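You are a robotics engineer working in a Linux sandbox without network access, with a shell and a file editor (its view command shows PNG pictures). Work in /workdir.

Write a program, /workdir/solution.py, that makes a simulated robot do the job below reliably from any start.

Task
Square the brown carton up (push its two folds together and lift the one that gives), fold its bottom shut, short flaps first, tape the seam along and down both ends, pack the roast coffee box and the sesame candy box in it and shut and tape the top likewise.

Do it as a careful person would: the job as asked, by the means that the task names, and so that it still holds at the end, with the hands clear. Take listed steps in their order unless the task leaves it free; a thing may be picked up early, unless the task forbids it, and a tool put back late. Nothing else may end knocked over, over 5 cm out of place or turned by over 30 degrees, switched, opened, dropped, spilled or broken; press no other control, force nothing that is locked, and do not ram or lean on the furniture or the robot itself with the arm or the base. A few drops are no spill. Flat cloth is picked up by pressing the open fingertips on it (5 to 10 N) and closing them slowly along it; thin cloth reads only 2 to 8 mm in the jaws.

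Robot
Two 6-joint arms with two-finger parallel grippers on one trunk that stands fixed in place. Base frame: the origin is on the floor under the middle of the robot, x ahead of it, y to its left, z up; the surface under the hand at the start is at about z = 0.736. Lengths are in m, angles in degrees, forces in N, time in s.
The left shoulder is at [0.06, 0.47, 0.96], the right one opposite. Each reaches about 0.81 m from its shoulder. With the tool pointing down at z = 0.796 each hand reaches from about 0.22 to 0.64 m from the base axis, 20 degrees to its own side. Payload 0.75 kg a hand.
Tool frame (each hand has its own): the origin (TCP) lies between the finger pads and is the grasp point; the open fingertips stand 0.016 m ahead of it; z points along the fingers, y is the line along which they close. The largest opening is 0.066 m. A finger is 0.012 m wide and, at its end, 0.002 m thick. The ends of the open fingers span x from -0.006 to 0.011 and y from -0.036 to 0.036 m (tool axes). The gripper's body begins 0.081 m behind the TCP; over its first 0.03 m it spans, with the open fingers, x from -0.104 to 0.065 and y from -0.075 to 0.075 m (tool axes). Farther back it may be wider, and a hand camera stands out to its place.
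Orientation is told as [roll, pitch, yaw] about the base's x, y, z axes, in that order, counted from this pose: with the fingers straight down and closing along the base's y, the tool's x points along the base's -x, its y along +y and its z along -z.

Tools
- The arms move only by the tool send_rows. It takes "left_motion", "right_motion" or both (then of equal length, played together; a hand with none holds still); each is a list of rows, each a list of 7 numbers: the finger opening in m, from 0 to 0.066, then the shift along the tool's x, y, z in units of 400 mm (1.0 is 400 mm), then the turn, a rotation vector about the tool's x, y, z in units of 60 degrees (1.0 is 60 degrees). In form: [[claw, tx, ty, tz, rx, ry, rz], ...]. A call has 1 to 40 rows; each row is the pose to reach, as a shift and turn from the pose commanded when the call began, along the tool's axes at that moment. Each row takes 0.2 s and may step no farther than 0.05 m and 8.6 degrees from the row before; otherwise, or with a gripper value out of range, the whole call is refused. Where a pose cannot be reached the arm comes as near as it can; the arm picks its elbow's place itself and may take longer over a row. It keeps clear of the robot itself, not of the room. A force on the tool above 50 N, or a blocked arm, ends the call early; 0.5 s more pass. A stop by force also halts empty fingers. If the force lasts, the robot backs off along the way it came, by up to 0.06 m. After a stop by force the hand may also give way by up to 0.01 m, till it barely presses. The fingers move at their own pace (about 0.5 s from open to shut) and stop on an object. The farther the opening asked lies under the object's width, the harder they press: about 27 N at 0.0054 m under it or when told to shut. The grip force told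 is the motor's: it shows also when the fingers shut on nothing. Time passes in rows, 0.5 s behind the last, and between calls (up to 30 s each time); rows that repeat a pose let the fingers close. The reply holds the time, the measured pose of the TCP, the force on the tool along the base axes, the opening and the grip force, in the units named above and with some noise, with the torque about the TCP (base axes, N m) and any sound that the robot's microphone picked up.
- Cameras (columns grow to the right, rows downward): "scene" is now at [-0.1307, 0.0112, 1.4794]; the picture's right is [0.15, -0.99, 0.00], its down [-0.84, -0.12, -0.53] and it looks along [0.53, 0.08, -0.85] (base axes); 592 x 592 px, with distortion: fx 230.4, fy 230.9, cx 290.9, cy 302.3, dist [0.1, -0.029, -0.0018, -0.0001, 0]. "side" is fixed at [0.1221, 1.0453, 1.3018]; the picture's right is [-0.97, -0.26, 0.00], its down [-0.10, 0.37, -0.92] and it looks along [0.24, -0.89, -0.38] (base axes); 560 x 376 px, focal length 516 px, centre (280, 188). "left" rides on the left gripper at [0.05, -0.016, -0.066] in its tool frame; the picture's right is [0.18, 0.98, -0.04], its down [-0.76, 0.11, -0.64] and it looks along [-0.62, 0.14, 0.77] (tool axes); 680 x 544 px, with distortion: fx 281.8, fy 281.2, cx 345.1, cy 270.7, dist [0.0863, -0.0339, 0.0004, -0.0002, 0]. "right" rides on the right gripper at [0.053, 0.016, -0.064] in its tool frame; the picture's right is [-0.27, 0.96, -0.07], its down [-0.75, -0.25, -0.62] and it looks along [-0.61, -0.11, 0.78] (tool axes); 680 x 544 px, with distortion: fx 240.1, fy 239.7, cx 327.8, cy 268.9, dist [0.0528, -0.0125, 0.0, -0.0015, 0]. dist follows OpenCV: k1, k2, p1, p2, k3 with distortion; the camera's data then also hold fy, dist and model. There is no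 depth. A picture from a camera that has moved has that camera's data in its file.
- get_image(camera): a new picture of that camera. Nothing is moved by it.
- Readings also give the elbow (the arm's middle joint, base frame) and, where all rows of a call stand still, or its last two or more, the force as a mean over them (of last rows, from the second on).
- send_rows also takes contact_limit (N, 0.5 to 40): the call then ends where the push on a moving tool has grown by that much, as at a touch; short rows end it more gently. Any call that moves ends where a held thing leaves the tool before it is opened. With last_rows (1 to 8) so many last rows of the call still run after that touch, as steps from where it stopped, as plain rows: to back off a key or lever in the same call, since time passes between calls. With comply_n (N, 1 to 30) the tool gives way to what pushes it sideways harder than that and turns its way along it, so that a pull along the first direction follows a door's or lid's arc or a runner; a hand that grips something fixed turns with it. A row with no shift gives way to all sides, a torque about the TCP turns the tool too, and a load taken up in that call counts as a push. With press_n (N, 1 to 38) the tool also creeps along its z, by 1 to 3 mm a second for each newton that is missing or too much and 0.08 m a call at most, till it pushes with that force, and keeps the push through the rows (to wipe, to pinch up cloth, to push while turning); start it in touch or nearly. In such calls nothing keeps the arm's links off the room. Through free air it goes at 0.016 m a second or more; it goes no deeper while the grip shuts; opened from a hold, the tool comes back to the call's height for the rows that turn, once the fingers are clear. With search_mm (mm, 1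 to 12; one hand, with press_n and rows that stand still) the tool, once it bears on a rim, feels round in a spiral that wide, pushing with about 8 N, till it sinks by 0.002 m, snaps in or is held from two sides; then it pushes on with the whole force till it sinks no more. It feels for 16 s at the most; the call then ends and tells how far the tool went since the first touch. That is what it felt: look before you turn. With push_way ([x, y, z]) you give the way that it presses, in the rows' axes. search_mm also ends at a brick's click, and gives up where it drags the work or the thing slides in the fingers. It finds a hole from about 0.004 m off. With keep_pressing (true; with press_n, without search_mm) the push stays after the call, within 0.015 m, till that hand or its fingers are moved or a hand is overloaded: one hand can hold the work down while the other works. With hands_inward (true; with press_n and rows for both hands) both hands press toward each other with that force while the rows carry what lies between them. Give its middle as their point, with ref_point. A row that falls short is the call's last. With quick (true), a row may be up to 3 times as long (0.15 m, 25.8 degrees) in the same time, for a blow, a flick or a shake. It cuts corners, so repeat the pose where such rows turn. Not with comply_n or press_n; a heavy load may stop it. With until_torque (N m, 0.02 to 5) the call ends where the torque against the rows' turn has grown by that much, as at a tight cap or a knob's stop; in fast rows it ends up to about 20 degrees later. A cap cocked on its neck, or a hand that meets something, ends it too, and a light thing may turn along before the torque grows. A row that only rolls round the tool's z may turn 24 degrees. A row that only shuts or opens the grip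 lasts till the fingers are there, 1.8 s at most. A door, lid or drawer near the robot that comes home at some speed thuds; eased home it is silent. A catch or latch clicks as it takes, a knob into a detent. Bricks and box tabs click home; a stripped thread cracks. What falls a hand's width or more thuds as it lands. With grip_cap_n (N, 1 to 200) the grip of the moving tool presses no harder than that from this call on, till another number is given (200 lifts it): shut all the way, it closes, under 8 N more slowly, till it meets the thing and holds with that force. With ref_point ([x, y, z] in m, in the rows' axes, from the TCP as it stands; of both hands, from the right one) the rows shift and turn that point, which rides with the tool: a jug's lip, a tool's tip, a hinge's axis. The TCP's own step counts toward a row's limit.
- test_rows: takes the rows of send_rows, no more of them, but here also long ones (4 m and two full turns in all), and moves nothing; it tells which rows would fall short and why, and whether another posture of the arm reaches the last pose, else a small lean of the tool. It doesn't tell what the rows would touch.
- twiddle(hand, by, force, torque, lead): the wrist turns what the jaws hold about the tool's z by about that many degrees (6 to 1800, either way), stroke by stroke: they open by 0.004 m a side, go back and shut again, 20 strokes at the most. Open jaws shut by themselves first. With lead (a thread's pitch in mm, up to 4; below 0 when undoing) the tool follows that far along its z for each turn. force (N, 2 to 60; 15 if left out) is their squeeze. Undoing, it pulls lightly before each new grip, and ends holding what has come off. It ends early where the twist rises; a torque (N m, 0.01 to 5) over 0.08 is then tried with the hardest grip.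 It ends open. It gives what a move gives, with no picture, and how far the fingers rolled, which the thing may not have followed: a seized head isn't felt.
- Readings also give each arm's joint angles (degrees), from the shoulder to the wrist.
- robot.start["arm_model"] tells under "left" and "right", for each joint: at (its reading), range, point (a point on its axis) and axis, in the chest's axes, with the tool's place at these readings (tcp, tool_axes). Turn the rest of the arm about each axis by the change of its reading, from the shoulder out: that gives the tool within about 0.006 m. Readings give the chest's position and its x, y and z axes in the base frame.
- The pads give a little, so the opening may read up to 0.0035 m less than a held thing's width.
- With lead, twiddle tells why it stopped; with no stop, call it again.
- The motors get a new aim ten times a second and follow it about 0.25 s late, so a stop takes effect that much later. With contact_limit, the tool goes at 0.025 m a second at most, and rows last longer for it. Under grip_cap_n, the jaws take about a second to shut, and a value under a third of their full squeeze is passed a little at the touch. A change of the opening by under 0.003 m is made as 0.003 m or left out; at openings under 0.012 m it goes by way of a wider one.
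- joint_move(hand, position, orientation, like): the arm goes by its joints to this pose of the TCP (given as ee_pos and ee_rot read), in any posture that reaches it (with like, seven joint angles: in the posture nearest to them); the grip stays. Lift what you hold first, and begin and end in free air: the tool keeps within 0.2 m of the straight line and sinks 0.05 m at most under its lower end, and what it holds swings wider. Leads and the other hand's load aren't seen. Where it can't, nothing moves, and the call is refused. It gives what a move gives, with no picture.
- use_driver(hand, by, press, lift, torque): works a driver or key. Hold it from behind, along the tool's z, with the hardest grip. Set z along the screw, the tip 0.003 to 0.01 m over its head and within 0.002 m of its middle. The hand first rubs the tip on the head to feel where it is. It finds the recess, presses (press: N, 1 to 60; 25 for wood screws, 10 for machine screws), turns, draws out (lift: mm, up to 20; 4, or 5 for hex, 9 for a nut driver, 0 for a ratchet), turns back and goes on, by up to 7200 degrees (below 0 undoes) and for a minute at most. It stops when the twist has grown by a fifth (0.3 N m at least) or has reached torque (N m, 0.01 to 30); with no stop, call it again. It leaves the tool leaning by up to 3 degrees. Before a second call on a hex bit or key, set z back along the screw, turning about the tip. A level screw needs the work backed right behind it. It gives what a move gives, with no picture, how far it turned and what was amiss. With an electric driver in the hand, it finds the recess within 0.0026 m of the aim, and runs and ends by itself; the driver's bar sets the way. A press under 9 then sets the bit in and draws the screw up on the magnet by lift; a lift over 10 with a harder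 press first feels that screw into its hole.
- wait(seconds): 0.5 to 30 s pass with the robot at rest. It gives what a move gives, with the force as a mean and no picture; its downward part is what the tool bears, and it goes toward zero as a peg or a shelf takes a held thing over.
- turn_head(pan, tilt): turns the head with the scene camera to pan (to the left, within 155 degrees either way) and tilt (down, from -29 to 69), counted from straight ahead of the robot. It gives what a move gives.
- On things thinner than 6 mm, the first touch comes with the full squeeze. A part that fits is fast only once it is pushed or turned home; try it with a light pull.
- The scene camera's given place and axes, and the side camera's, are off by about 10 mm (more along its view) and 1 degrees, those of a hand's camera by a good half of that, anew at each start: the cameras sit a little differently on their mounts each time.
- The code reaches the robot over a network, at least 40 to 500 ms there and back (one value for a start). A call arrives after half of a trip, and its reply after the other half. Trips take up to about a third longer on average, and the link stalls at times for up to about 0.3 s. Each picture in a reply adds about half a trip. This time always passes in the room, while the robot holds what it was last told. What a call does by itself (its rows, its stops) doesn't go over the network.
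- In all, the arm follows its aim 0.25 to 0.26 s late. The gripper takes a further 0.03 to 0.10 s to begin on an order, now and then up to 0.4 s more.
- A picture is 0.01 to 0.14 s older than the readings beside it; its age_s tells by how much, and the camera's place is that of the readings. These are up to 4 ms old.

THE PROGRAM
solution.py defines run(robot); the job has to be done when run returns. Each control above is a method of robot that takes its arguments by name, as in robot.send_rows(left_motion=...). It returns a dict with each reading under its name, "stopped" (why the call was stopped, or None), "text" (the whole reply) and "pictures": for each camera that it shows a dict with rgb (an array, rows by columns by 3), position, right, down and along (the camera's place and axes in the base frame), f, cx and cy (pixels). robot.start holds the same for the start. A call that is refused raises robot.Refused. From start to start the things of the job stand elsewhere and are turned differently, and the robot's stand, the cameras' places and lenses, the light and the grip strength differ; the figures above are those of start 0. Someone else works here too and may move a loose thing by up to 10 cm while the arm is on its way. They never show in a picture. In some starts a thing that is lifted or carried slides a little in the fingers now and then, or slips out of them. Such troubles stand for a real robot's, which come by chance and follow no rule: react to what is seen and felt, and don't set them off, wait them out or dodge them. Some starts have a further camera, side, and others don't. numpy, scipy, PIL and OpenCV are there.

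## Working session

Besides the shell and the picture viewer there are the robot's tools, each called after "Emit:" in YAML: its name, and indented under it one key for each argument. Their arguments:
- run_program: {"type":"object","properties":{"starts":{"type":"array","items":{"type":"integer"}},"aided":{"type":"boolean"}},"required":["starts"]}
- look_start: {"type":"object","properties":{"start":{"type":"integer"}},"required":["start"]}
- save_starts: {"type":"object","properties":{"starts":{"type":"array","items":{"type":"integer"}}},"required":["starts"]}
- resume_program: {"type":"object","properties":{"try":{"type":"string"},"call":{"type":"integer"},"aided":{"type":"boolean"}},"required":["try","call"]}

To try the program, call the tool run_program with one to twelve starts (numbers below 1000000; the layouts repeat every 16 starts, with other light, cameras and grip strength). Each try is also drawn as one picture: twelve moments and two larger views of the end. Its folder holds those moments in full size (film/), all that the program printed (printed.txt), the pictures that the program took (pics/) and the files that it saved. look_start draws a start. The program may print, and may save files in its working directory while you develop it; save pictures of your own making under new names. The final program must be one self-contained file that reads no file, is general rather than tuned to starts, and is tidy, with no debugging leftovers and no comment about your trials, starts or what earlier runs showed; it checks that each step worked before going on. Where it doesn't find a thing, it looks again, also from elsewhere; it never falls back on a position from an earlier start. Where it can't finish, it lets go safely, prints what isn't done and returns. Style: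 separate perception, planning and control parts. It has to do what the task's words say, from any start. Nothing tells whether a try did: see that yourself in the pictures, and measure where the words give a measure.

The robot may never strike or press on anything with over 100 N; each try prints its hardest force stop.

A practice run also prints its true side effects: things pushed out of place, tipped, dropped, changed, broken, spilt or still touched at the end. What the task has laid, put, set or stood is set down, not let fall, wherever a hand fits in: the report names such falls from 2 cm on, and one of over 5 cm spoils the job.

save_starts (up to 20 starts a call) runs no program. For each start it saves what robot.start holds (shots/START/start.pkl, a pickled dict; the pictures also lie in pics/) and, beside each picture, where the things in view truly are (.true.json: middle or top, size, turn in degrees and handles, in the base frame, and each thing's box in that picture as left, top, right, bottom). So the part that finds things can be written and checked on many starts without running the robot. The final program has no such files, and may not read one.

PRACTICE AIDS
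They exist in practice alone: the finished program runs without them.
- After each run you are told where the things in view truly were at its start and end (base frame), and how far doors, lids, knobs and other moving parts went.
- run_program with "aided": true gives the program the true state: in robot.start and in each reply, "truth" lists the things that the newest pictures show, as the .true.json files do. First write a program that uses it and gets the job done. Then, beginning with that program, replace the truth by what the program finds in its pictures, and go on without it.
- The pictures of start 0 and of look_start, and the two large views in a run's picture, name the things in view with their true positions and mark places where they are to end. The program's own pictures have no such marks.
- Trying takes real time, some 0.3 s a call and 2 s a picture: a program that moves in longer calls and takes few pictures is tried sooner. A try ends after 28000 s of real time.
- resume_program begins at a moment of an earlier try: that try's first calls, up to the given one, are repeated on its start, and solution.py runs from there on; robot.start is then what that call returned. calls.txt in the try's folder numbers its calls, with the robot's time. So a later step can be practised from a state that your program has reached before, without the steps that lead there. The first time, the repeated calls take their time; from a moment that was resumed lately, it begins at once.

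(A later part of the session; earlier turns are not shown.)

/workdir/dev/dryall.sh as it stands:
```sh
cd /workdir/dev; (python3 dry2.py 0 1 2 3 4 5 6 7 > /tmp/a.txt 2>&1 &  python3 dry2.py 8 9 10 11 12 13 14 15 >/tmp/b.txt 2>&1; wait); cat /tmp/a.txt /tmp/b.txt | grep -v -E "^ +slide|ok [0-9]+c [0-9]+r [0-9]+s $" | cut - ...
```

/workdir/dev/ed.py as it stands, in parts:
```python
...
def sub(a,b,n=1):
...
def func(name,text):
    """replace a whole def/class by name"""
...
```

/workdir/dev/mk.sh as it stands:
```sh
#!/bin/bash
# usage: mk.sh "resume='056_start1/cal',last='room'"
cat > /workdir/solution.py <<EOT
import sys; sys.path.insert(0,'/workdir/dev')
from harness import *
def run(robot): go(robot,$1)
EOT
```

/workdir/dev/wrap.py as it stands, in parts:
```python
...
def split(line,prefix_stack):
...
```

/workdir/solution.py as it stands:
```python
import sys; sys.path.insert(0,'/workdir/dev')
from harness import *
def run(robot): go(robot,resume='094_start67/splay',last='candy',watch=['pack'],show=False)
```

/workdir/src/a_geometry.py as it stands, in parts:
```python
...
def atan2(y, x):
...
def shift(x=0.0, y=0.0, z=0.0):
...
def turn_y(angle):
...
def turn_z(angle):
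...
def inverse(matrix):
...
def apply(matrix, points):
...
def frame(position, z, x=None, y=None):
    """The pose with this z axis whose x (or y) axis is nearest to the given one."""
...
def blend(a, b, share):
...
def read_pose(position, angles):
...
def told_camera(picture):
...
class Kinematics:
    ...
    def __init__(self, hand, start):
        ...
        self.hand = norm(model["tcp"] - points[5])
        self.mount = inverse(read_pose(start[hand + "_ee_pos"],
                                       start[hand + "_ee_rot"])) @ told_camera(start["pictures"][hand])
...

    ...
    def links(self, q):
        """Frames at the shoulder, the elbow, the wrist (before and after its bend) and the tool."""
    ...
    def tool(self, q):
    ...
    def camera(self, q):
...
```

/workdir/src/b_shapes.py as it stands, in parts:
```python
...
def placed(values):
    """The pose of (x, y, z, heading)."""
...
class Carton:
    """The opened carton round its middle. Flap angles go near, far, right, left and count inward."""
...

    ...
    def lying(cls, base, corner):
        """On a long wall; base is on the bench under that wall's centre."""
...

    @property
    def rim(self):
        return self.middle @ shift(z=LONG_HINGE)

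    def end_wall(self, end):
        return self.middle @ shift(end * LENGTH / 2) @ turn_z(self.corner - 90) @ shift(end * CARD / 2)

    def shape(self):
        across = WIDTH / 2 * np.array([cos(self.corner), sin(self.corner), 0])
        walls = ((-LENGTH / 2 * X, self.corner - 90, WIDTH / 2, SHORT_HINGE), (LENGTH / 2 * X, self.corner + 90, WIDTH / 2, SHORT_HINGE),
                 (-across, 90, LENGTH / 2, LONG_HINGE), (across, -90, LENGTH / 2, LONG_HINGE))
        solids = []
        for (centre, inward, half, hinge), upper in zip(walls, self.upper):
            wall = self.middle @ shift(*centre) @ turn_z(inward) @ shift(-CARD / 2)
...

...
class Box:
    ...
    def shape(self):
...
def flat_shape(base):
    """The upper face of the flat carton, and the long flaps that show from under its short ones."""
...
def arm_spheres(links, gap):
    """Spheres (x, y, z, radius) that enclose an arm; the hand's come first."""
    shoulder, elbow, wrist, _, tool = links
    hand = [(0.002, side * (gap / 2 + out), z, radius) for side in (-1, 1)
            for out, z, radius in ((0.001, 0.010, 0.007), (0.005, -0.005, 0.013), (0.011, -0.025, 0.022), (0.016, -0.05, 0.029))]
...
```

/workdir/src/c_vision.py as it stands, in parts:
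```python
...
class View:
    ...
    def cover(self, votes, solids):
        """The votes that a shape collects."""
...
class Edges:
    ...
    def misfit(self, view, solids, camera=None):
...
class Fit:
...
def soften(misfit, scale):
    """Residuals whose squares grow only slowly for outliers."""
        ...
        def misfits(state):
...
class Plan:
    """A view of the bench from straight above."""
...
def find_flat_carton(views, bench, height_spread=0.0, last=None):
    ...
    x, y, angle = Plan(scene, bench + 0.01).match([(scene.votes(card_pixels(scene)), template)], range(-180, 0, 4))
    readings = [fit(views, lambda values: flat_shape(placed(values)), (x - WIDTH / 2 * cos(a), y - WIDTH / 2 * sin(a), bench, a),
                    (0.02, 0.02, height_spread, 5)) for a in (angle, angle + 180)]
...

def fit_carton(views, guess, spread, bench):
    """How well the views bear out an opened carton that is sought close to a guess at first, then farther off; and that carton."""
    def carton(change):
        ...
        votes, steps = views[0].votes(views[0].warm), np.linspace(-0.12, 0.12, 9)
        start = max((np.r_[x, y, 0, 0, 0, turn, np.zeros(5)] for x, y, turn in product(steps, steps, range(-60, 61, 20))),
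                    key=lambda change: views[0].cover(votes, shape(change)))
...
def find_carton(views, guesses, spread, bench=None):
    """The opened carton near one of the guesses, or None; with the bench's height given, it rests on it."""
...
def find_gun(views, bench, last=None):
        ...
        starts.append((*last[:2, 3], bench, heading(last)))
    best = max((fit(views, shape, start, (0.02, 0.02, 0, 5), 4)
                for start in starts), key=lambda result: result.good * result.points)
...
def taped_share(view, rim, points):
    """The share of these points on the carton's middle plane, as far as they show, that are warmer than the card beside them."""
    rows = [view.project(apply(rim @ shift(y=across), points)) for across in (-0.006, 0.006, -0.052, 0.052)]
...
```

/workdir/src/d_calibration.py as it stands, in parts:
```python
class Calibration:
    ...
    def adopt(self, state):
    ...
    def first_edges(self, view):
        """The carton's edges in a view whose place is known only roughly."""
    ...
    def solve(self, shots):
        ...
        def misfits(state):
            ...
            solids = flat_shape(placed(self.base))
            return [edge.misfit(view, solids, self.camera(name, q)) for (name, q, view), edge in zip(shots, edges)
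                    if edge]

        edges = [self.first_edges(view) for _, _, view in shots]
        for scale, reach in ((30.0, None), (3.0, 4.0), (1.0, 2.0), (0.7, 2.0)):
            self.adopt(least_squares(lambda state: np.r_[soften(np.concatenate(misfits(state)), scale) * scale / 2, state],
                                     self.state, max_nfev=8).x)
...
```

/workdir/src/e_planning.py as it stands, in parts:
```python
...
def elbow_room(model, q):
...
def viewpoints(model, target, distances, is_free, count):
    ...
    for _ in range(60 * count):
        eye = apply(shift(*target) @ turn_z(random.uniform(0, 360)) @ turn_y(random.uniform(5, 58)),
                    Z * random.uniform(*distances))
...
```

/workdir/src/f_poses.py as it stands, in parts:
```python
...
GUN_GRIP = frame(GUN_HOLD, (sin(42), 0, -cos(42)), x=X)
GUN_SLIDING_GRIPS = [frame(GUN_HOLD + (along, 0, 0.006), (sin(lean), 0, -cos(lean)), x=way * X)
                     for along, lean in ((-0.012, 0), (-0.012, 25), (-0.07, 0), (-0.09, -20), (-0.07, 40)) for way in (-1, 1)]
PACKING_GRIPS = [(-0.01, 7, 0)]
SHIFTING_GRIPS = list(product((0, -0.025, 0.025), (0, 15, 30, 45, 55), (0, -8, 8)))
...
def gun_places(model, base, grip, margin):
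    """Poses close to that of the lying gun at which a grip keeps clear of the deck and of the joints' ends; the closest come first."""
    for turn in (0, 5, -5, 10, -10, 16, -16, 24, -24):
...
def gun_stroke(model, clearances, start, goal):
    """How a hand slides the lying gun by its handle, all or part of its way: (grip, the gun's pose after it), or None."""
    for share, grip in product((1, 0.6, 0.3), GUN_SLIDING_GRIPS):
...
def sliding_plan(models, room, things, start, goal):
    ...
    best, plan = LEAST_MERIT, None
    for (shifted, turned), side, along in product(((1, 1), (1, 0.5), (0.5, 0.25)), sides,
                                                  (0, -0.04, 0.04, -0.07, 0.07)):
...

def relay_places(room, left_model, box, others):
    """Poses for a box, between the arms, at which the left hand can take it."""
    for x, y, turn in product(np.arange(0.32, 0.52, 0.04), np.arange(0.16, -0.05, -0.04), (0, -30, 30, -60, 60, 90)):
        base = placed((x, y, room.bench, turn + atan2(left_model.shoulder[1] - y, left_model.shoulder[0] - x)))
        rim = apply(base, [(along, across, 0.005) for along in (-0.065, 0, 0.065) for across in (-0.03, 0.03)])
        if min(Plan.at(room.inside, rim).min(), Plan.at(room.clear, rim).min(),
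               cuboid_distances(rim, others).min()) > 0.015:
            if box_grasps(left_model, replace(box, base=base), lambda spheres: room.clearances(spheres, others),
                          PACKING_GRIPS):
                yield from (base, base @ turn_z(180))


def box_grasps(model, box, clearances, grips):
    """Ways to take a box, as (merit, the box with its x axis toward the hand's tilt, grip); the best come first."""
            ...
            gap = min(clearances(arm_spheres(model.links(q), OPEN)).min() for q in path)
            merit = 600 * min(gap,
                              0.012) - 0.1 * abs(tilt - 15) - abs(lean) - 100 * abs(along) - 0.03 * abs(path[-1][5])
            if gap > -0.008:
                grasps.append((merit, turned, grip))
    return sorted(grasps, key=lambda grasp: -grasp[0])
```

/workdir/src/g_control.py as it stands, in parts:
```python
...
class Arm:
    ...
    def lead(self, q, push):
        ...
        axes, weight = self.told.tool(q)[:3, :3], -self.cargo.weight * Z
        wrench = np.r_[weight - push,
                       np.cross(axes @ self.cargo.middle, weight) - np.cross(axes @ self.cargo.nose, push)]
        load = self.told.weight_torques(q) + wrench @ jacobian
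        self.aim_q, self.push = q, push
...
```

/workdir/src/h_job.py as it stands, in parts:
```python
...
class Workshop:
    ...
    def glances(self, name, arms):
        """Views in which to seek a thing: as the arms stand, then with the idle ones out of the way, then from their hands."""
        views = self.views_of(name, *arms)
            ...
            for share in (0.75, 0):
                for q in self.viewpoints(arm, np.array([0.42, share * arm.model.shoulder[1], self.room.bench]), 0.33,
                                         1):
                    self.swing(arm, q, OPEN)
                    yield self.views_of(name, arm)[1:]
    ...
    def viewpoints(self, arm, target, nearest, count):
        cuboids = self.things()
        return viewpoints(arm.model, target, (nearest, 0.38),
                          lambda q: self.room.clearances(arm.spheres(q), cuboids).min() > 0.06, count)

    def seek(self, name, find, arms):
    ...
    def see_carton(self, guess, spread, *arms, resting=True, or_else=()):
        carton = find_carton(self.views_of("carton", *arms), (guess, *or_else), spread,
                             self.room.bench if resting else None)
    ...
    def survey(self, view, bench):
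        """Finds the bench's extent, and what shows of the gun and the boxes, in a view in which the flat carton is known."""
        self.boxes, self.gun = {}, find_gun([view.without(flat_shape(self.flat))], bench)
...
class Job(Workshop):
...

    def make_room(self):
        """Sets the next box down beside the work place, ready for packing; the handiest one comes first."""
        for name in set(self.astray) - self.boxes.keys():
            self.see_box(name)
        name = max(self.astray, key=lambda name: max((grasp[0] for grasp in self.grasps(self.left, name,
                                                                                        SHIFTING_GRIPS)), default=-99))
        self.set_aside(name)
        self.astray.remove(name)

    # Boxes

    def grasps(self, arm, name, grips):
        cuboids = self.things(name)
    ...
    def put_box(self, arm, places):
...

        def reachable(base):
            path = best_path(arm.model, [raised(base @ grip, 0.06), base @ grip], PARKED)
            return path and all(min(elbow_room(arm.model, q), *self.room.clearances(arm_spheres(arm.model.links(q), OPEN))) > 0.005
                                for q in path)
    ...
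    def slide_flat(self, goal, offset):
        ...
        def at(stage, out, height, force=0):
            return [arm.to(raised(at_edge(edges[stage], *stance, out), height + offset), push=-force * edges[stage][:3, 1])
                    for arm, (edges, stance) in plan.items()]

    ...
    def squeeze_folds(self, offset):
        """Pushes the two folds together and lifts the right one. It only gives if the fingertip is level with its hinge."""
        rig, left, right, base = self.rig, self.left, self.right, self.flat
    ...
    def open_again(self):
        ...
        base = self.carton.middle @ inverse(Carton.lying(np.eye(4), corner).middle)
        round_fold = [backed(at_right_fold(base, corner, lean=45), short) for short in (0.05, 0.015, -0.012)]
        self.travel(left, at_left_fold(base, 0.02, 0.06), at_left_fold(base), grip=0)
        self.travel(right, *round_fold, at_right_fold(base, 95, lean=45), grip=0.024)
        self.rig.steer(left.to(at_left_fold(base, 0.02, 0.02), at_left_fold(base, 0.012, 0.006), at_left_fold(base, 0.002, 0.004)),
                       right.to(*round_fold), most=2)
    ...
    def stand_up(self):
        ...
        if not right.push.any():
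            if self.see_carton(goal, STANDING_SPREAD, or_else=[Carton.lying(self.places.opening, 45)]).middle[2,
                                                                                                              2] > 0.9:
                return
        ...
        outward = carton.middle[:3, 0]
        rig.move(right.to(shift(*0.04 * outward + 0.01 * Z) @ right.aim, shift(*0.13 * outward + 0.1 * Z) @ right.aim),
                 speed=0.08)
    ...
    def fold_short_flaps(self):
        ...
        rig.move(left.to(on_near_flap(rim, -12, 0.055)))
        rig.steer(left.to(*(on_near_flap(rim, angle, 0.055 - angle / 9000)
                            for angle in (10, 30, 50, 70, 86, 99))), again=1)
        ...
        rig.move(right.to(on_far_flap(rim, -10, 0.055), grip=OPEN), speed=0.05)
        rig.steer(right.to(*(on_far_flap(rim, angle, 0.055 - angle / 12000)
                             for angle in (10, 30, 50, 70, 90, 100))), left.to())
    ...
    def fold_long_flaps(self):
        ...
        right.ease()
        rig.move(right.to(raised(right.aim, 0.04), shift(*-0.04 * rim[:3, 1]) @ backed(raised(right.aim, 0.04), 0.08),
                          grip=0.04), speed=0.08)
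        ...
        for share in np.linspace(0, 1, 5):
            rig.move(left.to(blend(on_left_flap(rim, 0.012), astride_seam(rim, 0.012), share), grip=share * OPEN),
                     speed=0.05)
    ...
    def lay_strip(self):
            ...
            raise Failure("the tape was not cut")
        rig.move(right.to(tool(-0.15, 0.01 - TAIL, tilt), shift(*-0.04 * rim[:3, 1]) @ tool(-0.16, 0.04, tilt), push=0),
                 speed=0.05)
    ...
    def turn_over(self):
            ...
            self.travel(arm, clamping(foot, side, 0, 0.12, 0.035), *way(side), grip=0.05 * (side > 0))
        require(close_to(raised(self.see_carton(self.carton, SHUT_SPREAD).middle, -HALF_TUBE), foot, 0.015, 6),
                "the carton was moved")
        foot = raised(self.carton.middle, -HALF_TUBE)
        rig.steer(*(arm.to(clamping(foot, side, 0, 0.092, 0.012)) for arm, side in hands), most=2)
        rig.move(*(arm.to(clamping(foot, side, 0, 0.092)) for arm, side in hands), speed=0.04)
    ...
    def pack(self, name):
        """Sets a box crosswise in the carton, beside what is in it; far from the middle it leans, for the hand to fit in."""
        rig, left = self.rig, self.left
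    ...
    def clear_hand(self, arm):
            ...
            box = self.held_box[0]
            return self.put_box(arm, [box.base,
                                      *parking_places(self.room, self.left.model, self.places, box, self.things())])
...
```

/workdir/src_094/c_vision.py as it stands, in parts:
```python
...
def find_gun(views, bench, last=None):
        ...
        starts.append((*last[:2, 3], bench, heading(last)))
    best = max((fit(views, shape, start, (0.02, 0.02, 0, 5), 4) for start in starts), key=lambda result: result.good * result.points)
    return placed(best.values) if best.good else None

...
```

```bash
cd /workdir/dev && cat >> ed.py <<'E'

def stmt(start,text):
    """replace the (possibly multi-line) logical line that begins with `start`; text is indented like it"""
    hits=[(f,i) for f in sorted(glob.glob('/workdir/src/[a-z]_*.py')) for i,l in enumerate(open(f).read().split('\n')) if l.strip().startswith(start)]
    assert len(hits)==1,(start,hits)
    f,i=hits[0]; L=open(f).read().split('\n'); ind=L[i][:len(L[i])-len(L[i].lstrip())]; j=i; d=0
    while True:
        d+=sum(map(L[j].count,'([{'))-sum(map(L[j].count,')]}')); j+=1
        if d<=0: break
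    open(f,'w').write('\n'.join(L[:i]+[ind+l if l else '' for l in text.split('\n')]+L[j:]))
E
python3 - <<'E'
from ed import *
stmt('self.mount = inverse(read_pose','''tool = read_pose(start[hand + "_ee_pos"], start[hand + "_ee_rot"])
self.mount = inverse(tool) @ told_camera(start["pictures"][hand])''')
stmt('walls = ((-LENGTH','''walls = ((-LENGTH / 2 * X, self.corner - 90, WIDTH / 2, SHORT_HINGE),
         (LENGTH / 2 * X, self.corner + 90, WIDTH / 2, SHORT_HINGE),
         (-across, 90, LENGTH / 2, LONG_HINGE),
         (across, -90, LENGTH / 2, LONG_HINGE))''')
stmt('hand = [(0.002, side','''finger = ((0.001, 0.010, 0.007), (0.005, -0.005, 0.013), (0.011, -0.025, 0.022), (0.016, -0.05, 0.029))
hand = [(0.002, side * (gap / 2 + out), z, radius) for side in (-1, 1) for out, z, radius in finger]''')
stmt('readings = [fit(views, lambda values: flat_shape','''guesses = [(x - WIDTH / 2 * cos(a), y - WIDTH / 2 * sin(a), bench, a) for a in (angle, angle + 180)]
readings = [fit(views, lambda values: flat_shape(placed(values)), guess, (0.02, 0.02, height_spread, 5))
            for guess in guesses]''')
stmt('"""How well the views bear out an opened','"""Seeks the opened carton close to a guess, then farther off; tells how well the views bear it out, and it."""'.replace('tells how well the views bear it out, and it.','gives (how well the views bear it out, carton).'))
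stmt('start = max((np.r_[x, y, 0, 0, 0, turn','''changes = (np.r_[x, y, 0, 0, 0, turn, np.zeros(5)] for x, y, turn in product(steps, steps, range(-60, 61, 20)))
start = max(changes, key=lambda change: views[0].cover(votes, shape(change)))''')
stmt('best = max((fit(views, shape, start, (0.02, 0.02, 0, 5), 4)','''best = max((fit(views, shape, start, (0.02, 0.02, 0, 5), 4) for start in starts),
           key=lambda result: result.good * result.points)''')
stmt('"""The share of these points on','"""Of the points on the carton\'s middle plane that show, the share that is warmer than the card beside them."""')
stmt('return [edge.misfit(view, solids, self.camera','''return [edge.misfit(view, solids, self.camera(name, q))
        for (name, q, view), edge in zip(shots, edges) if edge]''')
sub('''        edges = [self.first_edges(view) for''','''        def residuals(state):
            return np.r_[soften(np.concatenate(misfits(state)), scale) * scale / 2, state]

        edges = [self.first_edges(view) for''')
stmt('self.adopt(least_squares(lambda state','self.adopt(least_squares(residuals, self.state, max_nfev=8).x)')
stmt('eye = apply(shift(*target)','''direction = turn_z(random.uniform(0, 360)) @ turn_y(random.uniform(5, 58))
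eye = target + direction[:3, 2] * random.uniform(*distances)''')
stmt('GUN_SLIDING_GRIPS = ','''GUN_SLIDING_GRIPS = [frame(GUN_HOLD + (along, 0, 0.006), (sin(lean), 0, -cos(lean)), x=way * X)
                     for along, lean in ((-0.012, 0), (-0.012, 25), (-0.07, 0), (-0.09, -20), (-0.07, 40))
                     for way in (-1, 1)]''')
stmt('"""Poses close to that of the lying gun','"""Poses of the lying gun, from the nearest on, at which a grip keeps clear of the deck and the joints\' ends."""')
stmt('"""How a hand slides the lying gun','"""How a hand slides the lying gun by its handle, all or part of its way: (grip, its pose after it), or None."""')
stmt('for (shifted, turned), side, along in','''shares = (1, 1), (1, 0.5), (0.5, 0.25)
for (shifted, turned), side, along in product(shares, sides, (0, -0.04, 0.04, -0.07, 0.07)):''')
func('relay_places','''
def relay_places(room, left_model, box, others):
    """Poses for a box, between the arms, at which the left hand can take it."""
    def clearances(spheres):
        return room.clearances(spheres, others)

    for x, y, turn in product(np.arange(0.32, 0.52, 0.04), np.arange(0.16, -0.05, -0.04), (0, -30, 30, -60, 60, 90)):
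        base = placed((x, y, room.bench, turn + atan2(left_model.shoulder[1] - y, left_model.shoulder[0] - x)))
        rim = apply(base, [(along, across, 0.005) for along in (-0.065, 0, 0.065) for across in (-0.03, 0.03)])
        gap = min(Plan.at(room.inside, rim).min(), Plan.at(room.clear, rim).min(), cuboid_distances(rim, others).min())
        if gap > 0.015 and box_grasps(left_model, replace(box, base=base), clearances, PACKING_GRIPS):
            yield from (base, base @ turn_z(180))
''')
stmt('merit = 600 * min(gap,','''awkward = 0.1 * abs(tilt - 15) + abs(lean) + 100 * abs(along) + 0.03 * abs(path[-1][5])''')
sub('grasps.append((merit, turned, grip))','grasps.append((600 * min(gap, 0.012) - awkward, turned, grip))')
stmt('wrench = np.r_[weight - push,','torque = np.cross(axes @ self.cargo.middle, weight) - np.cross(axes @ self.cargo.nose, push)')
sub('+ wrench @ jacobian','+ np.r_[weight - push, torque] @ jacobian')
stmt('"""Views in which to seek a thing','"""Views in which to seek a thing: as the arms stand, then with the idle ones parked, then from their hands."""')
sub('''                for q in self.viewpoints(arm, np.array([0.42, share * arm.model.shoulder[1], self.room.bench]), 0.33,
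                                         1):
''','''                target = np.array([0.42, share * arm.model.shoulder[1], self.room.bench])
                for q in self.viewpoints(arm, target, 0.33, 1):
''')
sub('''        cuboids = self.things()
        return viewpoints(arm.model, target, (nearest, 0.38),
                          lambda q: self.room.clearances(arm.spheres(q), cuboids).min() > 0.06, count)
''','''        def is_free(q):
            return self.room.clearances(arm.spheres(q), cuboids).min() > 0.06

        cuboids = self.things()
        return viewpoints(arm.model, target, (nearest, 0.38), is_free, count)
''')
stmt('carton = find_carton(self.views_of','''bench = self.room.bench if resting else None
carton = find_carton(self.views_of("carton", *arms), (guess, *or_else), spread, bench)''')
stmt('"""Finds the bench\'s extent','"""Finds the bench\'s extent, and what shows of the gun and the boxes, round the known flat carton."""')
func('make_room','''
    def make_room(self):
        """Sets the next box down beside the work place, ready for packing; the handiest one comes first."""
        def handiness(name):
            return max((merit for merit, _, _ in self.grasps(self.left, name, SHIFTING_GRIPS)), default=-np.inf)

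        for name in set(self.astray) - self.boxes.keys():
            self.see_box(name)
        name = max(self.astray, key=handiness)
        self.set_aside(name)
        self.astray.remove(name)
''')
sub('''        def reachable(base):
''','''        def clear(q):
            return min(elbow_room(arm.model, q), *self.room.clearances(arm_spheres(arm.model.links(q), OPEN))) > 0.005

        def reachable(base):
''')
stmt('return path and all(min(elbow_room','return path and all(map(clear, path))')
stmt('return [arm.to(raised(at_edge(edges[stage]','''return [arm.to(raised(at_edge(edges[stage], *stance, out), height + offset),
               push=-force * edges[stage][:3, 1]) for arm, (edges, stance) in plan.items()]''')
stmt('"""Pushes the two folds together and lifts','"""Pushes the folds together and lifts the right one, which gives if the fingertip is level with its hinge."""')
stmt('self.rig.steer(left.to(at_left_fold(base, 0.02, 0.02)','self.rig.steer(left.to(*beside_fold), right.to(*round_fold), most=2)')
sub('''        round_fold = [''','''        beside_fold = [at_left_fold(base, out, height) for out, height in ((0.02, 0.02), (0.012, 0.006), (0.002, 0.004))]
        round_fold = [''')
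stmt('beside_fold = [','beside_fold = [at_left_fold(base, out, up) for out, up in ((0.02, 0.02), (0.012, 0.006), (0.002, 0.004))]')
stmt('if self.see_carton(goal, STANDING_SPREAD, or_else','''self.see_carton(goal, STANDING_SPREAD, or_else=[Carton.lying(self.places.opening, 45)])
if self.carton.upright:''')
sub('''    def end_wall(self, end):''','''    @property
    def upright(self):
        return self.middle[2, 2] > 0.9

    def end_wall(self, end):''')
stmt('rig.move(right.to(shift(*0.04 * outward','''away = [shift(*out * outward + up * Z) @ right.aim for out, up in ((0.04, 0.01), (0.13, 0.1))]
rig.move(right.to(*away), speed=0.08)''')
stmt('rig.steer(left.to(*(on_near_flap(rim, angle','''sweep = [on_near_flap(rim, angle, 0.055 - angle / 9000) for angle in (10, 30, 50, 70, 86, 99)]
rig.steer(left.to(*sweep), again=1)''')
stmt('rig.steer(right.to(*(on_far_flap(rim, angle','''sweep = [on_far_flap(rim, angle, 0.055 - angle / 12000) for angle in (10, 30, 50, 70, 90, 100)]
rig.steer(right.to(*sweep), left.to())''')
stmt('rig.move(right.to(raised(right.aim, 0.04), shift(','''above = raised(right.aim, 0.04)
rig.move(right.to(above, shift(*-0.04 * rim[:3, 1]) @ backed(above, 0.08), grip=0.04), speed=0.08)''')
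stmt('rig.move(left.to(blend(on_left_flap','''tool = blend(on_left_flap(rim, 0.012), astride_seam(rim, 0.012), share)
rig.move(left.to(tool, grip=share * OPEN), speed=0.05)''')
stmt('rig.move(right.to(tool(-0.15, 0.01 - TAIL','''away = tool(-0.15, 0.01 - TAIL, tilt), shift(*-0.04 * rim[:3, 1]) @ tool(-0.16, 0.04, tilt)
rig.move(right.to(*away, push=0), speed=0.05)''')
sub('''        require(close_to(raised(self.see_carton(self.carton, SHUT_SPREAD).middle, -HALF_TUBE), foot, 0.015, 6),
                "the carton was moved")
        foot = raised(self.carton.middle, -HALF_TUBE)
''','''        expected, foot = foot, raised(self.see_carton(self.carton, SHUT_SPREAD).middle, -HALF_TUBE)
        require(close_to(foot, expected, 0.015, 6), "the carton was moved")
''')
stmt('"""Sets a box crosswise','"""Sets a box crosswise in the carton, beside what is in it; near an end it leans, for the hand to fit in."""')
stmt('return self.put_box(arm, [box.base,','''places = parking_places(self.room, self.left.model, self.places, box, self.things())
return self.put_box(arm, [box.base, *places])''')
E
cd ..; awk 'length>120 {print FILENAME": "$0}' src/*.py; cat dev/build.sh; bash dev/build.sh; python3 -m pyflakes solution.py 2>&1 | head; python3 - <<'E'
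import ast,re
s=open('/workdir/solution.py').read(); t=ast.parse(s)
names=set()
for n in ast.walk(t):
    if isinstance(n,(ast.FunctionDef,ast.ClassDef)): names.add(n.name)
    if isinstance(n,ast.Name) and isinstance(n.ctx,ast.Store): names.add(n.id)
    if isinstance(n,ast.Attribute) and isinstance(n.ctx,ast.Store): names.add(n.attr)
print([n for n in names if len(re.findall(r'\b'+n+r'\b',s))<2])
for f in ast.walk(t):
    if isinstance(f,ast.FunctionDef):
        st={n.id for n in ast.walk(f) if isinstance(n,ast.Name) and isinstance(n.ctx,ast.Store)}|{a.arg for a in f.args.args}
        ld={n.id for n in ast.walk(f) if isinstance(n,ast.Name) and isinstance(n.ctx,ast.Load)}
        if st-ld-{'_','self','cls'}: print(f.name,st-ld-{'_','self'})
E
timeout 500 bash dev/dryall.sh
```

```text
#!/bin/bash
cat /workdir/src/[a-z]_*.py > /workdir/solution.py && python3 -m py_compile /workdir/solution.py && wc /workdir/solution.py
  2582  13961 121847 /workdir/solution.py
python3.13: No module named pyflakes
[]
15 0.385 0.04 ok 413c 2295r 8s room:deckl@227=-3
```

```bash
cd /workdir && cp -r src src_102 && dev/mk.sh "last=None" && cat solution.py
```

```text
import sys; sys.path.insert(0,'/workdir/dev')
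from harness import *
def run(robot): go(robot,last=None)
```

Emit:
run_program:
  starts: [74,75,76,77,78,79,80,81,82,83,84,85]
  aided: true

```text
start 74: the program ran to its end; ended at 1157 s after 619 calls; force stops 0; side effects: none; picture: runs/102_start74/film.png
truly, at the start (base frame, m): brown carton middle [0.313, 0.001, 0.746], turned -93.0 degrees; roast coffee box middle [0.466, 0.203, 0.773], turned -127.0 degrees; brown carton inside top [0.269, 0.003, 0.823], turned -93.0 degrees; sesame candy box middle [0.344, 0.19, 0.764], turned -109.0 degrees; brown carton back wall middle [0.306, -0.149, 0.756], turned to 178.0 degrees (shut 90.0, open 0.0); brown carton left wall middle [0.315, 0.036, 0.753], turned to 2.0 degrees (shut 90.0, open 0.0); brown carton back bottom flap middle [0.217, -0.145, 0.756], turned to 0.0 degrees (shut 90.0, open 0.0); brown carton front bottom flap middle [0.225, 0.005, 0.746], turned to 0.0 degrees (shut 90.0, open 0.0); brown carton left bottom flap middle [0.23, 0.04, 0.753], turned to 0.0 degrees (shut 90.0, open 0.0); brown carton back top flap middle [0.395, -0.153, 0.756], turned to 0.0 degrees (shut 90.0, open 0.0); brown carton front top flap middle [0.402, -0.004, 0.746], turned to 0.0 degrees (shut 90.0, open 0.0); brown carton left top flap middle [0.4, 0.032, 0.753], turned to 0.0 degrees (shut 90.0, open 0.0); paper paste jar middle [0.802, 0.43, 0.778], turned -68.0 degrees; carton leaflet middle [0.656, -0.028, 0.877], turned -97.0 degrees
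truly, at the end (base frame, m): brown carton middle [0.374, -0.138, 0.797], turned 153.0 degrees; roast coffee box middle [0.352, -0.039, 0.781], turned 68.0 degrees; brown carton inside top [0.409, -0.069, 0.752], turned 153.0 degrees; sesame candy box middle [0.423, -0.071, 0.769], turned -115.0 degrees; red tape gun middle [0.502, -0.457, 0.774], turned -27.0 degrees
truly, parts that move: brown carton back wall turns from 90 (shut) to 0 (open) degrees: 178 at the start, 45 to 178 on the way, 92.6 at the end; brown carton left wall turns from 90 (shut) to 0 (open) degrees: 2 at the start, 2 to 135 on the way, 87.4 at the end; brown carton back bottom flap turns from 90 (shut) to 0 (open) degrees: 0 at the start, -23.8 to 90.7 on the way, 90 at the end; brown carton front bottom flap turns from 90 (shut) to 0 (open) degrees: 0 at the start, -82.8 to 90.3 on the way, 90 at the end; brown carton left bottom flap turns from 90 (shut) to 0 (open) degrees: 0 at the start, -5 to 102.7 on the way, 89.7 at the end; brown carton back top flap turns from 90 (shut) to 0 (open) degrees: 0 at the start, -25.8 to 90.4 on the way, 90.3 at the end; brown carton front top flap turns from 90 (shut) to 0 (open) degrees: 0 at the start, -82.2 to 90.3 on the way, 90.2 at the end; brown carton left top flap turns from 90 (shut) to 0 (open) degrees: 0 at the start, -0.5 to 103.6 on the way, 90 at the end
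reached park 619 1156.1

start 75: the program ran to its end; ended at 989 s after 611 calls; force stops 0; side effects: none; picture: runs/102_start75/film.png
truly, at the start (base frame, m): brown carton middle [0.49, -0.175, 0.734], turned -79.0 degrees; roast coffee box middle [0.435, 0.082, 0.763], turned 145.0 degrees; brown carton inside top [0.446, -0.183, 0.81], turned -79.0 degrees; sesame candy box middle [0.325, 0.111, 0.752], turned 56.0 degrees; brown carton back bottom flap middle [0.43, -0.338, 0.743], turned to 0.0 degrees (shut 90.0, open 0.0); brown carton front bottom flap middle [0.403, -0.191, 0.734], turned to 0.0 degrees (shut 90.0, open 0.0); brown carton left bottom flap middle [0.4, -0.156, 0.74], turned to 0.0 degrees (shut 90.0, open 0.0); brown carton back wall middle [0.517, -0.322, 0.743], turned to 178.0 degrees (shut 90.0, open 0.0); brown carton left wall middle [0.483, -0.14, 0.74], turned to 2.0 degrees (shut 90.0, open 0.0); brown carton back top flap middle [0.605, -0.306, 0.743], turned to 0.0 degrees (shut 90.0, open 0.0); brown carton front top flap middle [0.577, -0.158, 0.734], turned to 0.0 degrees (shut 90.0, open 0.0); brown carton left top flap middle [0.567, -0.124, 0.74], turned to 0.0 degrees (shut 90.0, open 0.0); red tape gun middle [0.512, -0.513, 0.761], turned -25.0 degrees
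truly, at the end (base frame, m): brown carton middle [0.361, -0.131, 0.784], turned 154.0 degrees; roast coffee box middle [0.332, -0.035, 0.77], turned 66.0 degrees; brown carton inside top [0.395, -0.062, 0.74], turned 154.0 degrees; sesame candy box middle [0.41, -0.069, 0.758], turned 65.0 degrees; red tape gun middle [0.515, -0.516, 0.761], turned -26.0 degrees
truly, parts that move: brown carton back bottom flap turns from 90 (shut) to 0 (open) degrees: 0 at the start, -25.2 to 90.7 on the way, 90 at the end; brown carton front bottom flap turns from 90 (shut) to 0 (open) degrees: 0 at the start, -82.8 to 90.3 on the way, 90 at the end; brown carton left bottom flap turns from 90 (shut) to 0 (open) degrees: 0 at the start, -4.8 to 102.9 on the way, 89.7 at the end; brown carton back wall turns from 90 (shut) to 0 (open) degrees: 178 at the start, 45 to 178 on the way, 91 at the end; brown carton left wall turns from 90 (shut) to 0 (open) degrees: 2 at the start, 2 to 135 on the way, 89 at the end; brown carton back top flap turns from 90 (shut) to 0 (open) degrees: 0 at the start, -26.5 to 90.7 on the way, 90.3 at the end; brown carton front top flap turns from 90 (shut) to 0 (open) degrees: 0 at the start, -82.8 to 90.3 on the way, 90.2 at the end; brown carton left top flap turns from 90 (shut) to 0 (open) degrees: 0 at the start, 0 to 105 on the way, 90 at the end
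reached park 611 988.8

start 76: the program ran to its end; ended at 1156 s after 699 calls; force stops 1, the hardest at 50 N; side effects: parcel candy is still touched; picture: runs/102_start76/film.png
truly, at the start (base frame, m): roast coffee box middle [0.406, 0.014, 0.776], turned 104.0 degrees; brown carton inside top [0.577, -0.158, 0.824], turned 177.0 degrees; sesame candy box middle [0.517, 0.035, 0.766], turned 172.0 degrees; brown carton right wall middle [0.39, -0.194, 0.75], turned to 2.0 degrees (shut 90.0, open 0.0); brown carton back wall middle [0.425, -0.196, 0.756], turned to 178.0 degrees (shut 90.0, open 0.0); brown carton right bottom flap middle [0.394, -0.109, 0.75], turned to -0.0 degrees (shut 90.0, open 0.0); brown carton right top flap middle [0.386, -0.279, 0.75], turned to -0.0 degrees (shut 90.0, open 0.0); brown carton back bottom flap middle [0.429, -0.107, 0.756], turned to 0.0 degrees (shut 90.0, open 0.0); brown carton back top flap middle [0.421, -0.285, 0.756], turned to 0.0 degrees (shut 90.0, open 0.0); brown carton front bottom flap middle [0.579, -0.114, 0.747], turned to 0.0 degrees (shut 90.0, open 0.0); brown carton front top flap middle [0.571, -0.291, 0.747], turned to 0.0 degrees (shut 90.0, open 0.0)
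truly, at the end (base frame, m): brown carton middle [0.336, 0.003, 0.798], turned 154.0 degrees; roast coffee box middle [0.332, 0.1, 0.783], turned 61.0 degrees; brown carton inside top [0.37, 0.072, 0.753], turned 154.0 degrees; sesame candy box middle [0.404, 0.076, 0.965], turned 65.0 degrees; brown carton left top flap middle [0.469, 0.024, 0.883], turned to 0.5 degrees (shut 90.0, open 0.0); brown carton back top flap middle [0.405, 0.15, 0.886], turned to -13.4 degrees (shut 90.0, open 0.0); brown carton front top flap middle [0.324, -0.023, 0.874], turned to -47.9 degrees (shut 90.0, open 0.0); brown carton right top flap middle [0.268, 0.121, 0.883], turned to -0.1 degrees (shut 90.0, open 0.0); brown carton back wall middle [0.401, 0.142, 0.798], turned to 91.1 degrees (shut 90.0, open 0.0); brown carton left wall middle [0.47, 0.023, 0.798], turned to 88.9 degrees (shut 90.0, open 0.0); brown carton right wall middle [0.269, 0.122, 0.798], turned to 88.9 degrees (shut 90.0, open 0.0); brown carton left bottom flap middle [0.435, 0.04, 0.751], turned to 89.8 degrees (shut 90.0, open 0.0); brown carton back bottom flap middle [0.385, 0.108, 0.747], turned to 90.1 degrees (shut 90.0, open 0.0); brown carton front bottom flap middle [0.353, 0.037, 0.747], turned to 90.1 degrees (shut 90.0, open 0.0); brown carton right bottom flap middle [0.303, 0.105, 0.751], turned to 89.8 degrees (shut 90.0, open 0.0); red tape gun middle [0.458, -0.61, 0.774], turned -32.0 degrees
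truly, parts that move: brown carton right wall turns from 90 (shut) to 0 (open) degrees: 2 at the start, 2 to 135 on the way, 88.9 at the end; brown carton back wall turns from 90 (shut) to 0 (open) degrees: 178 at the start, 45 to 178 on the way, 91.1 at the end; brown carton right bottom flap turns from 90 (shut) to 0 (open) degrees: -0 at the start, -0.7 to 105.5 on the way, 89.8 at the end; brown carton right top flap turns from 90 (shut) to 0 (open) degrees: -0 at the start, -0.1 to 0.5 on the way, -0.1 at the end; brown carton back bottom flap turns from 90 (shut) to 0 (open) degrees: 0 at the start, -26 to 90.9 on the way, 90.1 at the end; brown carton back top flap turns from 90 (shut) to 0 (open) degrees: 0 at the start, -27.8 to 4.6 on the way, -13.4 at the end; brown carton front bottom flap turns from 90 (shut) to 0 (open) degrees: 0 at the start, -83.8 to 90.3 on the way, 90.1 at the end; brown carton front top flap turns from 90 (shut) to 0 (open) degrees: 0 at the start, -83.2 to 1.4 on the way, -47.9 at the end
STOP 191 squeeze_folds:338<open_up:364 stopped in row 1 (right hand): the force on the tool passed its limit at 50 N (the readings are from after the stop); the commanded pose is now the measured one
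192 Trying again, because stopped in row 1 (right hand): the force on the tool passed its limi
243 Trying again, because the carton does not look as it should
261 Trying again, because the carton sank back
575 Trying again, because the sesame candy box does not go in
STOP 601 swing:132<travel:139<pack:826 heard: thud stopped in row 11 (left hand): the held thing left the tool; the commanded pose is now the measured one
602 Trying again, because stopped in row 11 (left hand): the held thing left the tool; the com
STOP 645 swing:132<travel:139<pack:826 stopped in row 4 (left hand): the held thing left the tool; the commanded pose is now the measured one
646 Trying again, because stopped in row 4 (left hand): the held thing left the tool; the comm
FAIL candy Failure('the sesame candy box does not go in') 699 [889, 831, 21]

start 77: the program ran to its end; ended at 1189 s after 617 calls; force stops 0; side effects: none; picture: runs/102_start77/film.png
truly, at the start (base frame, m): brown carton middle [0.439, 0.001, 0.751], turned -82.0 degrees; roast coffee box middle [0.279, 0.153, 0.779], turned -69.0 degrees; brown carton inside top [0.394, -0.005, 0.828], turned -82.0 degrees; sesame candy box middle [0.445, 0.181, 0.769], turned 12.0 degrees; brown carton back bottom flap middle [0.371, -0.16, 0.76], turned to 0.0 degrees (shut 90.0, open 0.0); brown carton front bottom flap middle [0.351, -0.011, 0.751], turned to 0.0 degrees (shut 90.0, open 0.0); brown carton left bottom flap middle [0.35, 0.024, 0.758], turned to 0.0 degrees (shut 90.0, open 0.0); brown carton right bottom flap middle [0.38, -0.194, 0.754], turned to -0.0 degrees (shut 90.0, open 0.0); brown carton back wall middle [0.459, -0.148, 0.76], turned to 178.0 degrees (shut 90.0, open 0.0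); brown carton left wall middle [0.434, 0.036, 0.758], turned to 2.0 degrees (shut 90.0, open 0.0); brown carton back top flap middle [0.547, -0.135, 0.76], turned to 0.0 degrees (shut 90.0, open 0.0); brown carton front top flap middle [0.527, 0.013, 0.751], turned to 0.0 degrees (shut 90.0, open 0.0); brown carton left top flap middle [0.518, 0.047, 0.758], turned to 0.0 degrees (shut 90.0, open 0.0); red tape gun middle [0.445, -0.438, 0.779], turned 41.0 degrees; carton leaflet middle [0.727, -0.175, 0.882], turned -90.0 degrees
truly, at the end (base frame, m): brown carton middle [0.352, -0.142, 0.802], turned 155.0 degrees; roast coffee box middle [0.332, -0.045, 0.786], turned -111.0 degrees; brown carton inside top [0.385, -0.073, 0.757], turned 155.0 degrees; sesame candy box middle [0.41, -0.078, 0.775], turned -115.0 degrees; red tape gun middle [0.448, -0.438, 0.779], turned 40.0 degrees
truly, parts that move: brown carton back bottom flap turns from 90 (shut) to 0 (open) degrees: 0 at the start, -24.4 to 90.6 on the way, 90 at the end; brown carton front bottom flap turns from 90 (shut) to 0 (open) degrees: 0 at the start, -83.3 to 90.3 on the way, 90 at the end; brown carton left bottom flap turns from 90 (shut) to 0 (open) degrees: 0 at the start, -4.9 to 103.8 on the way, 89.7 at the end; brown carton right bottom flap turns from 90 (shut) to 0 (open) degrees: -0 at the start, -0.5 to 103.6 on the way, 89.7 at the end; brown carton back wall turns from 90 (shut) to 0 (open) degrees: 178 at the start, 45 to 178 on the way, 92.5 at the end; brown carton left wall turns from 90 (shut) to 0 (open) degrees: 2 at the start, 2 to 135 on the way, 87.5 at the end; brown carton back top flap turns from 90 (shut) to 0 (open) degrees: 0 at the start, -25.6 to 90.5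 on the way, 90.3 at the end; brown carton front top flap turns from 90 (shut) to 0 (open) degrees: 0 at the start, -82.7 to 90.3 on the way, 90.3 at the end
reached park 617 1188.5

start 78: the program ran to its end; ended at 1187 s after 622 calls; force stops 0; side effects: none; picture: runs/102_start78/film.png
truly, at the start (base frame, m): brown carton middle [0.327, -0.133, 0.738], turned -95.0 degrees; roast coffee box middle [0.301, 0.06, 0.766], turned -4.0 degrees; brown carton inside top [0.282, -0.13, 0.814], turned -95.0 degrees; sesame candy box middle [0.468, -0.005, 0.756], turned -4.0 degrees; brown carton back top flap middle [0.402, -0.29, 0.747], turned to 0.0 degrees (shut 90.0, open 0.0); brown carton left wall middle [0.33, -0.098, 0.744], turned to 2.0 degrees (shut 90.0, open 0.0); brown carton back wall middle [0.314, -0.283, 0.747], turned to 178.0 degrees (shut 90.0, open 0.0); brown carton left top flap middle [0.415, -0.106, 0.744], turned to 0.0 degrees (shut 90.0, open 0.0); brown carton left bottom flap middle [0.245, -0.091, 0.744], turned to 0.0 degrees (shut 90.0, open 0.0); brown carton front top flap middle [0.415, -0.141, 0.738], turned to 0.0 degrees (shut 90.0, open 0.0); red tape gun middle [0.433, -0.59, 0.765], turned -2.0 degrees; brown carton front bottom flap middle [0.238, -0.126, 0.738], turned to 0.0 degrees (shut 90.0, open 0.0); brown carton back bottom flap middle [0.225, -0.275, 0.747], turned to 0.0 degrees (shut 90.0, open 0.0); carton leaflet middle [0.776, -0.166, 0.869], turned -89.0 degrees
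truly, at the end (base frame, m): brown carton middle [0.35, -0.134, 0.788], turned 154.0 degrees; roast coffee box middle [0.324, -0.032, 0.773], turned -111.0 degrees; brown carton inside top [0.383, -0.065, 0.744], turned 154.0 degrees; sesame candy box middle [0.402, -0.071, 0.762], turned -114.0 degrees; red tape gun middle [0.442, -0.59, 0.765], turned -5.0 degrees; yellow lantern pane middle [0.443, 0.827, 0.796], turned -90.0 degrees
truly, parts that move: brown carton back top flap turns from 90 (shut) to 0 (open) degrees: 0 at the start, -25.3 to 90.5 on the way, 90.3 at the end; brown carton left wall turns from 90 (shut) to 0 (open) degrees: 2 at the start, 2 to 135 on the way, 87.4 at the end; brown carton back wall turns from 90 (shut) to 0 (open) degrees: 178 at the start, 45 to 178 on the way, 92.6 at the end; brown carton left top flap turns from 90 (shut) to 0 (open) degrees: 0 at the start, -1.1 to 102.8 on the way, 90 at the end; brown carton left bottom flap turns from 90 (shut) to 0 (open) degrees: 0 at the start, -5 to 102 on the way, 89.7 at the end; brown carton front top flap turns from 90 (shut) to 0 (open) degrees: 0 at the start, -82.9 to 90.3 on the way, 90.3 at the end; brown carton front bottom flap turns from 90 (shut) to 0 (open) degrees: 0 at the start, -82.7 to 90.3 on the way, 90 at the end; brown carton back bottom flap turns from 90 (shut) to 0 (open) degrees: 0 at the start, -25.2 to 90.5 on the way, 90 at the end
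reached park 622 1187.0

start 79: the program ran to its end; ended at 1072 s after 610 calls; force stops 0; side effects: none; picture: runs/102_start79/film.png
truly, at the start (base frame, m): brown carton middle [0.38, -0.029, 0.747], turned -83.0 degrees; roast coffee box middle [0.384, 0.143, 0.776], turned -139.0 degrees; brown carton inside top [0.335, -0.034, 0.824], turned -83.0 degrees; sesame candy box middle [0.259, 0.225, 0.766], turned 88.0 degrees; brown carton front bottom flap middle [0.292, -0.039, 0.747], turned to 0.0 degrees (shut 90.0, open 0.0); brown carton left bottom flap middle [0.291, -0.004, 0.753], turned to 0.0 degrees (shut 90.0, open 0.0); brown carton left wall middle [0.376, 0.006, 0.753], turned to 2.0 degrees (shut 90.0, open 0.0); brown carton back wall middle [0.398, -0.177, 0.756], turned to 178.0 degrees (shut 90.0, open 0.0); brown carton back bottom flap middle [0.309, -0.188, 0.756], turned to 0.0 degrees (shut 90.0, open 0.0); brown carton left top flap middle [0.46, 0.016, 0.753], turned to 0.0 degrees (shut 90.0, open 0.0); brown carton front top flap middle [0.468, -0.018, 0.747], turned to 0.0 degrees (shut 90.0, open 0.0); brown carton back top flap middle [0.486, -0.167, 0.756], turned to 0.0 degrees (shut 90.0, open 0.0)
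truly, at the end (base frame, m): brown carton middle [0.355, -0.13, 0.798], turned 154.0 degrees; roast coffee box middle [0.324, -0.03, 0.783], turned 66.0 degrees; brown carton inside top [0.388, -0.061, 0.753], turned 154.0 degrees; sesame candy box middle [0.398, -0.061, 0.771], turned 65.0 degrees; red tape gun middle [0.516, -0.434, 0.774], turned 57.0 degrees
truly, parts that move: brown carton front bottom flap turns from 90 (shut) to 0 (open) degrees: 0 at the start, -83 to 90.3 on the way, 90 at the end; brown carton left bottom flap turns from 90 (shut) to 0 (open) degrees: 0 at the start, -5.1 to 102.7 on the way, 89.7 at the end; brown carton left wall turns from 90 (shut) to 0 (open) degrees: 2 at the start, 2 to 135 on the way, 88.8 at the end; brown carton back wall turns from 90 (shut) to 0 (open) degrees: 178 at the start, 45 to 178 on the way, 91.2 at the end; brown carton back bottom flap turns from 90 (shut) to 0 (open) degrees: 0 at the start, -25.3 to 90.8 on the way, 90 at the end; brown carton left top flap turns from 90 (shut) to 0 (open) degrees: 0 at the start, -0.9 to 103 on the way, 90 at the end; brown carton front top flap turns from 90 (shut) to 0 (open) degrees: 0 at the start, -82.6 to 90.3 on the way, 90.2 at the end; brown carton back top flap turns from 90 (shut) to 0 (open) degrees: 0 at the start, -25.7 to 90.7 on the way, 90.3 at the end
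reached park 610 1071.9

start 80: the program ran to its end; ended at 1108 s after 586 calls; force stops 0; side effects: none; picture: runs/102_start80/film.png
truly, at the start (base frame, m): roast coffee box middle [0.576, 0.08, 0.768], turned -14.0 degrees; brown carton inside top [0.383, -0.102, 0.815], turned -113.0 degrees; sesame candy box middle [0.372, 0.085, 0.758], turned -22.0 degrees; brown carton back wall middle [0.366, -0.258, 0.747], turned to 178.0 degrees (shut 90.0, open 0.0); brown carton back bottom flap middle [0.284, -0.224, 0.747], turned to 0.0 degrees (shut 90.0, open 0.0); brown carton right bottom flap middle [0.274, -0.258, 0.741], turned to -0.0 degrees (shut 90.0, open 0.0); brown carton back top flap middle [0.448, -0.292, 0.747], turned to 0.0 degrees (shut 90.0, open 0.0); brown carton front bottom flap middle [0.342, -0.085, 0.738], turned to 0.0 degrees (shut 90.0, open 0.0); brown carton left wall middle [0.437, -0.087, 0.744], turned to 2.0 degrees (shut 90.0, open 0.0); brown carton left bottom flap middle [0.359, -0.054, 0.744], turned to 0.0 degrees (shut 90.0, open 0.0); brown carton front top flap middle [0.506, -0.153, 0.738], turned to 0.0 degrees (shut 90.0, open 0.0); brown carton left top flap middle [0.516, -0.119, 0.744], turned to 0.0 degrees (shut 90.0, open 0.0); yellow lantern pane middle [0.601, 0.911, 0.791], turned -97.0 degrees; red tape gun middle [0.417, -0.532, 0.765], turned -29.0 degrees; carton leaflet middle [0.728, -0.26, 0.869], turned -95.0 degrees; red lantern pane middle [0.653, 0.905, 0.791], turned -97.0 degrees
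truly, at the end (base frame, m): brown carton middle [0.373, -0.14, 0.863], turned -23.0 degrees; roast coffee box middle [0.584, 0.395, 0.768], turned -8.0 degrees; brown carton inside top [0.402, -0.069, 0.907], turned -23.0 degrees; sesame candy box middle [0.39, 0.407, 0.758], turned -11.0 degrees; red tape gun middle [0.429, -0.54, 0.765], turned -29.0 degrees; brown carton back bottom flap middle [0.422, -0.036, 0.913], turned to 90.3 degrees (shut 90.0, open 0.0); brown carton left bottom flap middle [0.336, -0.043, 0.909], turned to 90.0 degrees (shut 90.0, open 0.0); brown carton back wall middle [0.437, -0.001, 0.863], turned to 91.9 degrees (shut 90.0, open 0.0); brown carton left wall middle [0.302, -0.027, 0.863], turned to 88.1 degrees (shut 90.0, open 0.0); brown carton front bottom flap middle [0.387, -0.105, 0.913], turned to 90.2 degrees (shut 90.0, open 0.0); brown carton right bottom flap middle [0.473, -0.098, 0.909], turned to 90.0 degrees (shut 90.0, open 0.0); brown carton back top flap middle [0.437, -0.001, 0.774], turned to 0.5 degrees (shut 90.0, open 0.0); brown carton right wall middle [0.508, -0.114, 0.863], turned to 88.1 degrees (shut 90.0, open 0.0); brown carton left top flap middle [0.302, -0.027, 0.778], turned to 0.0 degrees (shut 90.0, open 0.0); brown carton front top flap middle [0.373, -0.139, 0.774], turned to 1.5 degrees (shut 90.0, open 0.0); brown carton right top flap middle [0.508, -0.114, 0.778], turned to -0.0 degrees (shut 90.0, open 0.0)
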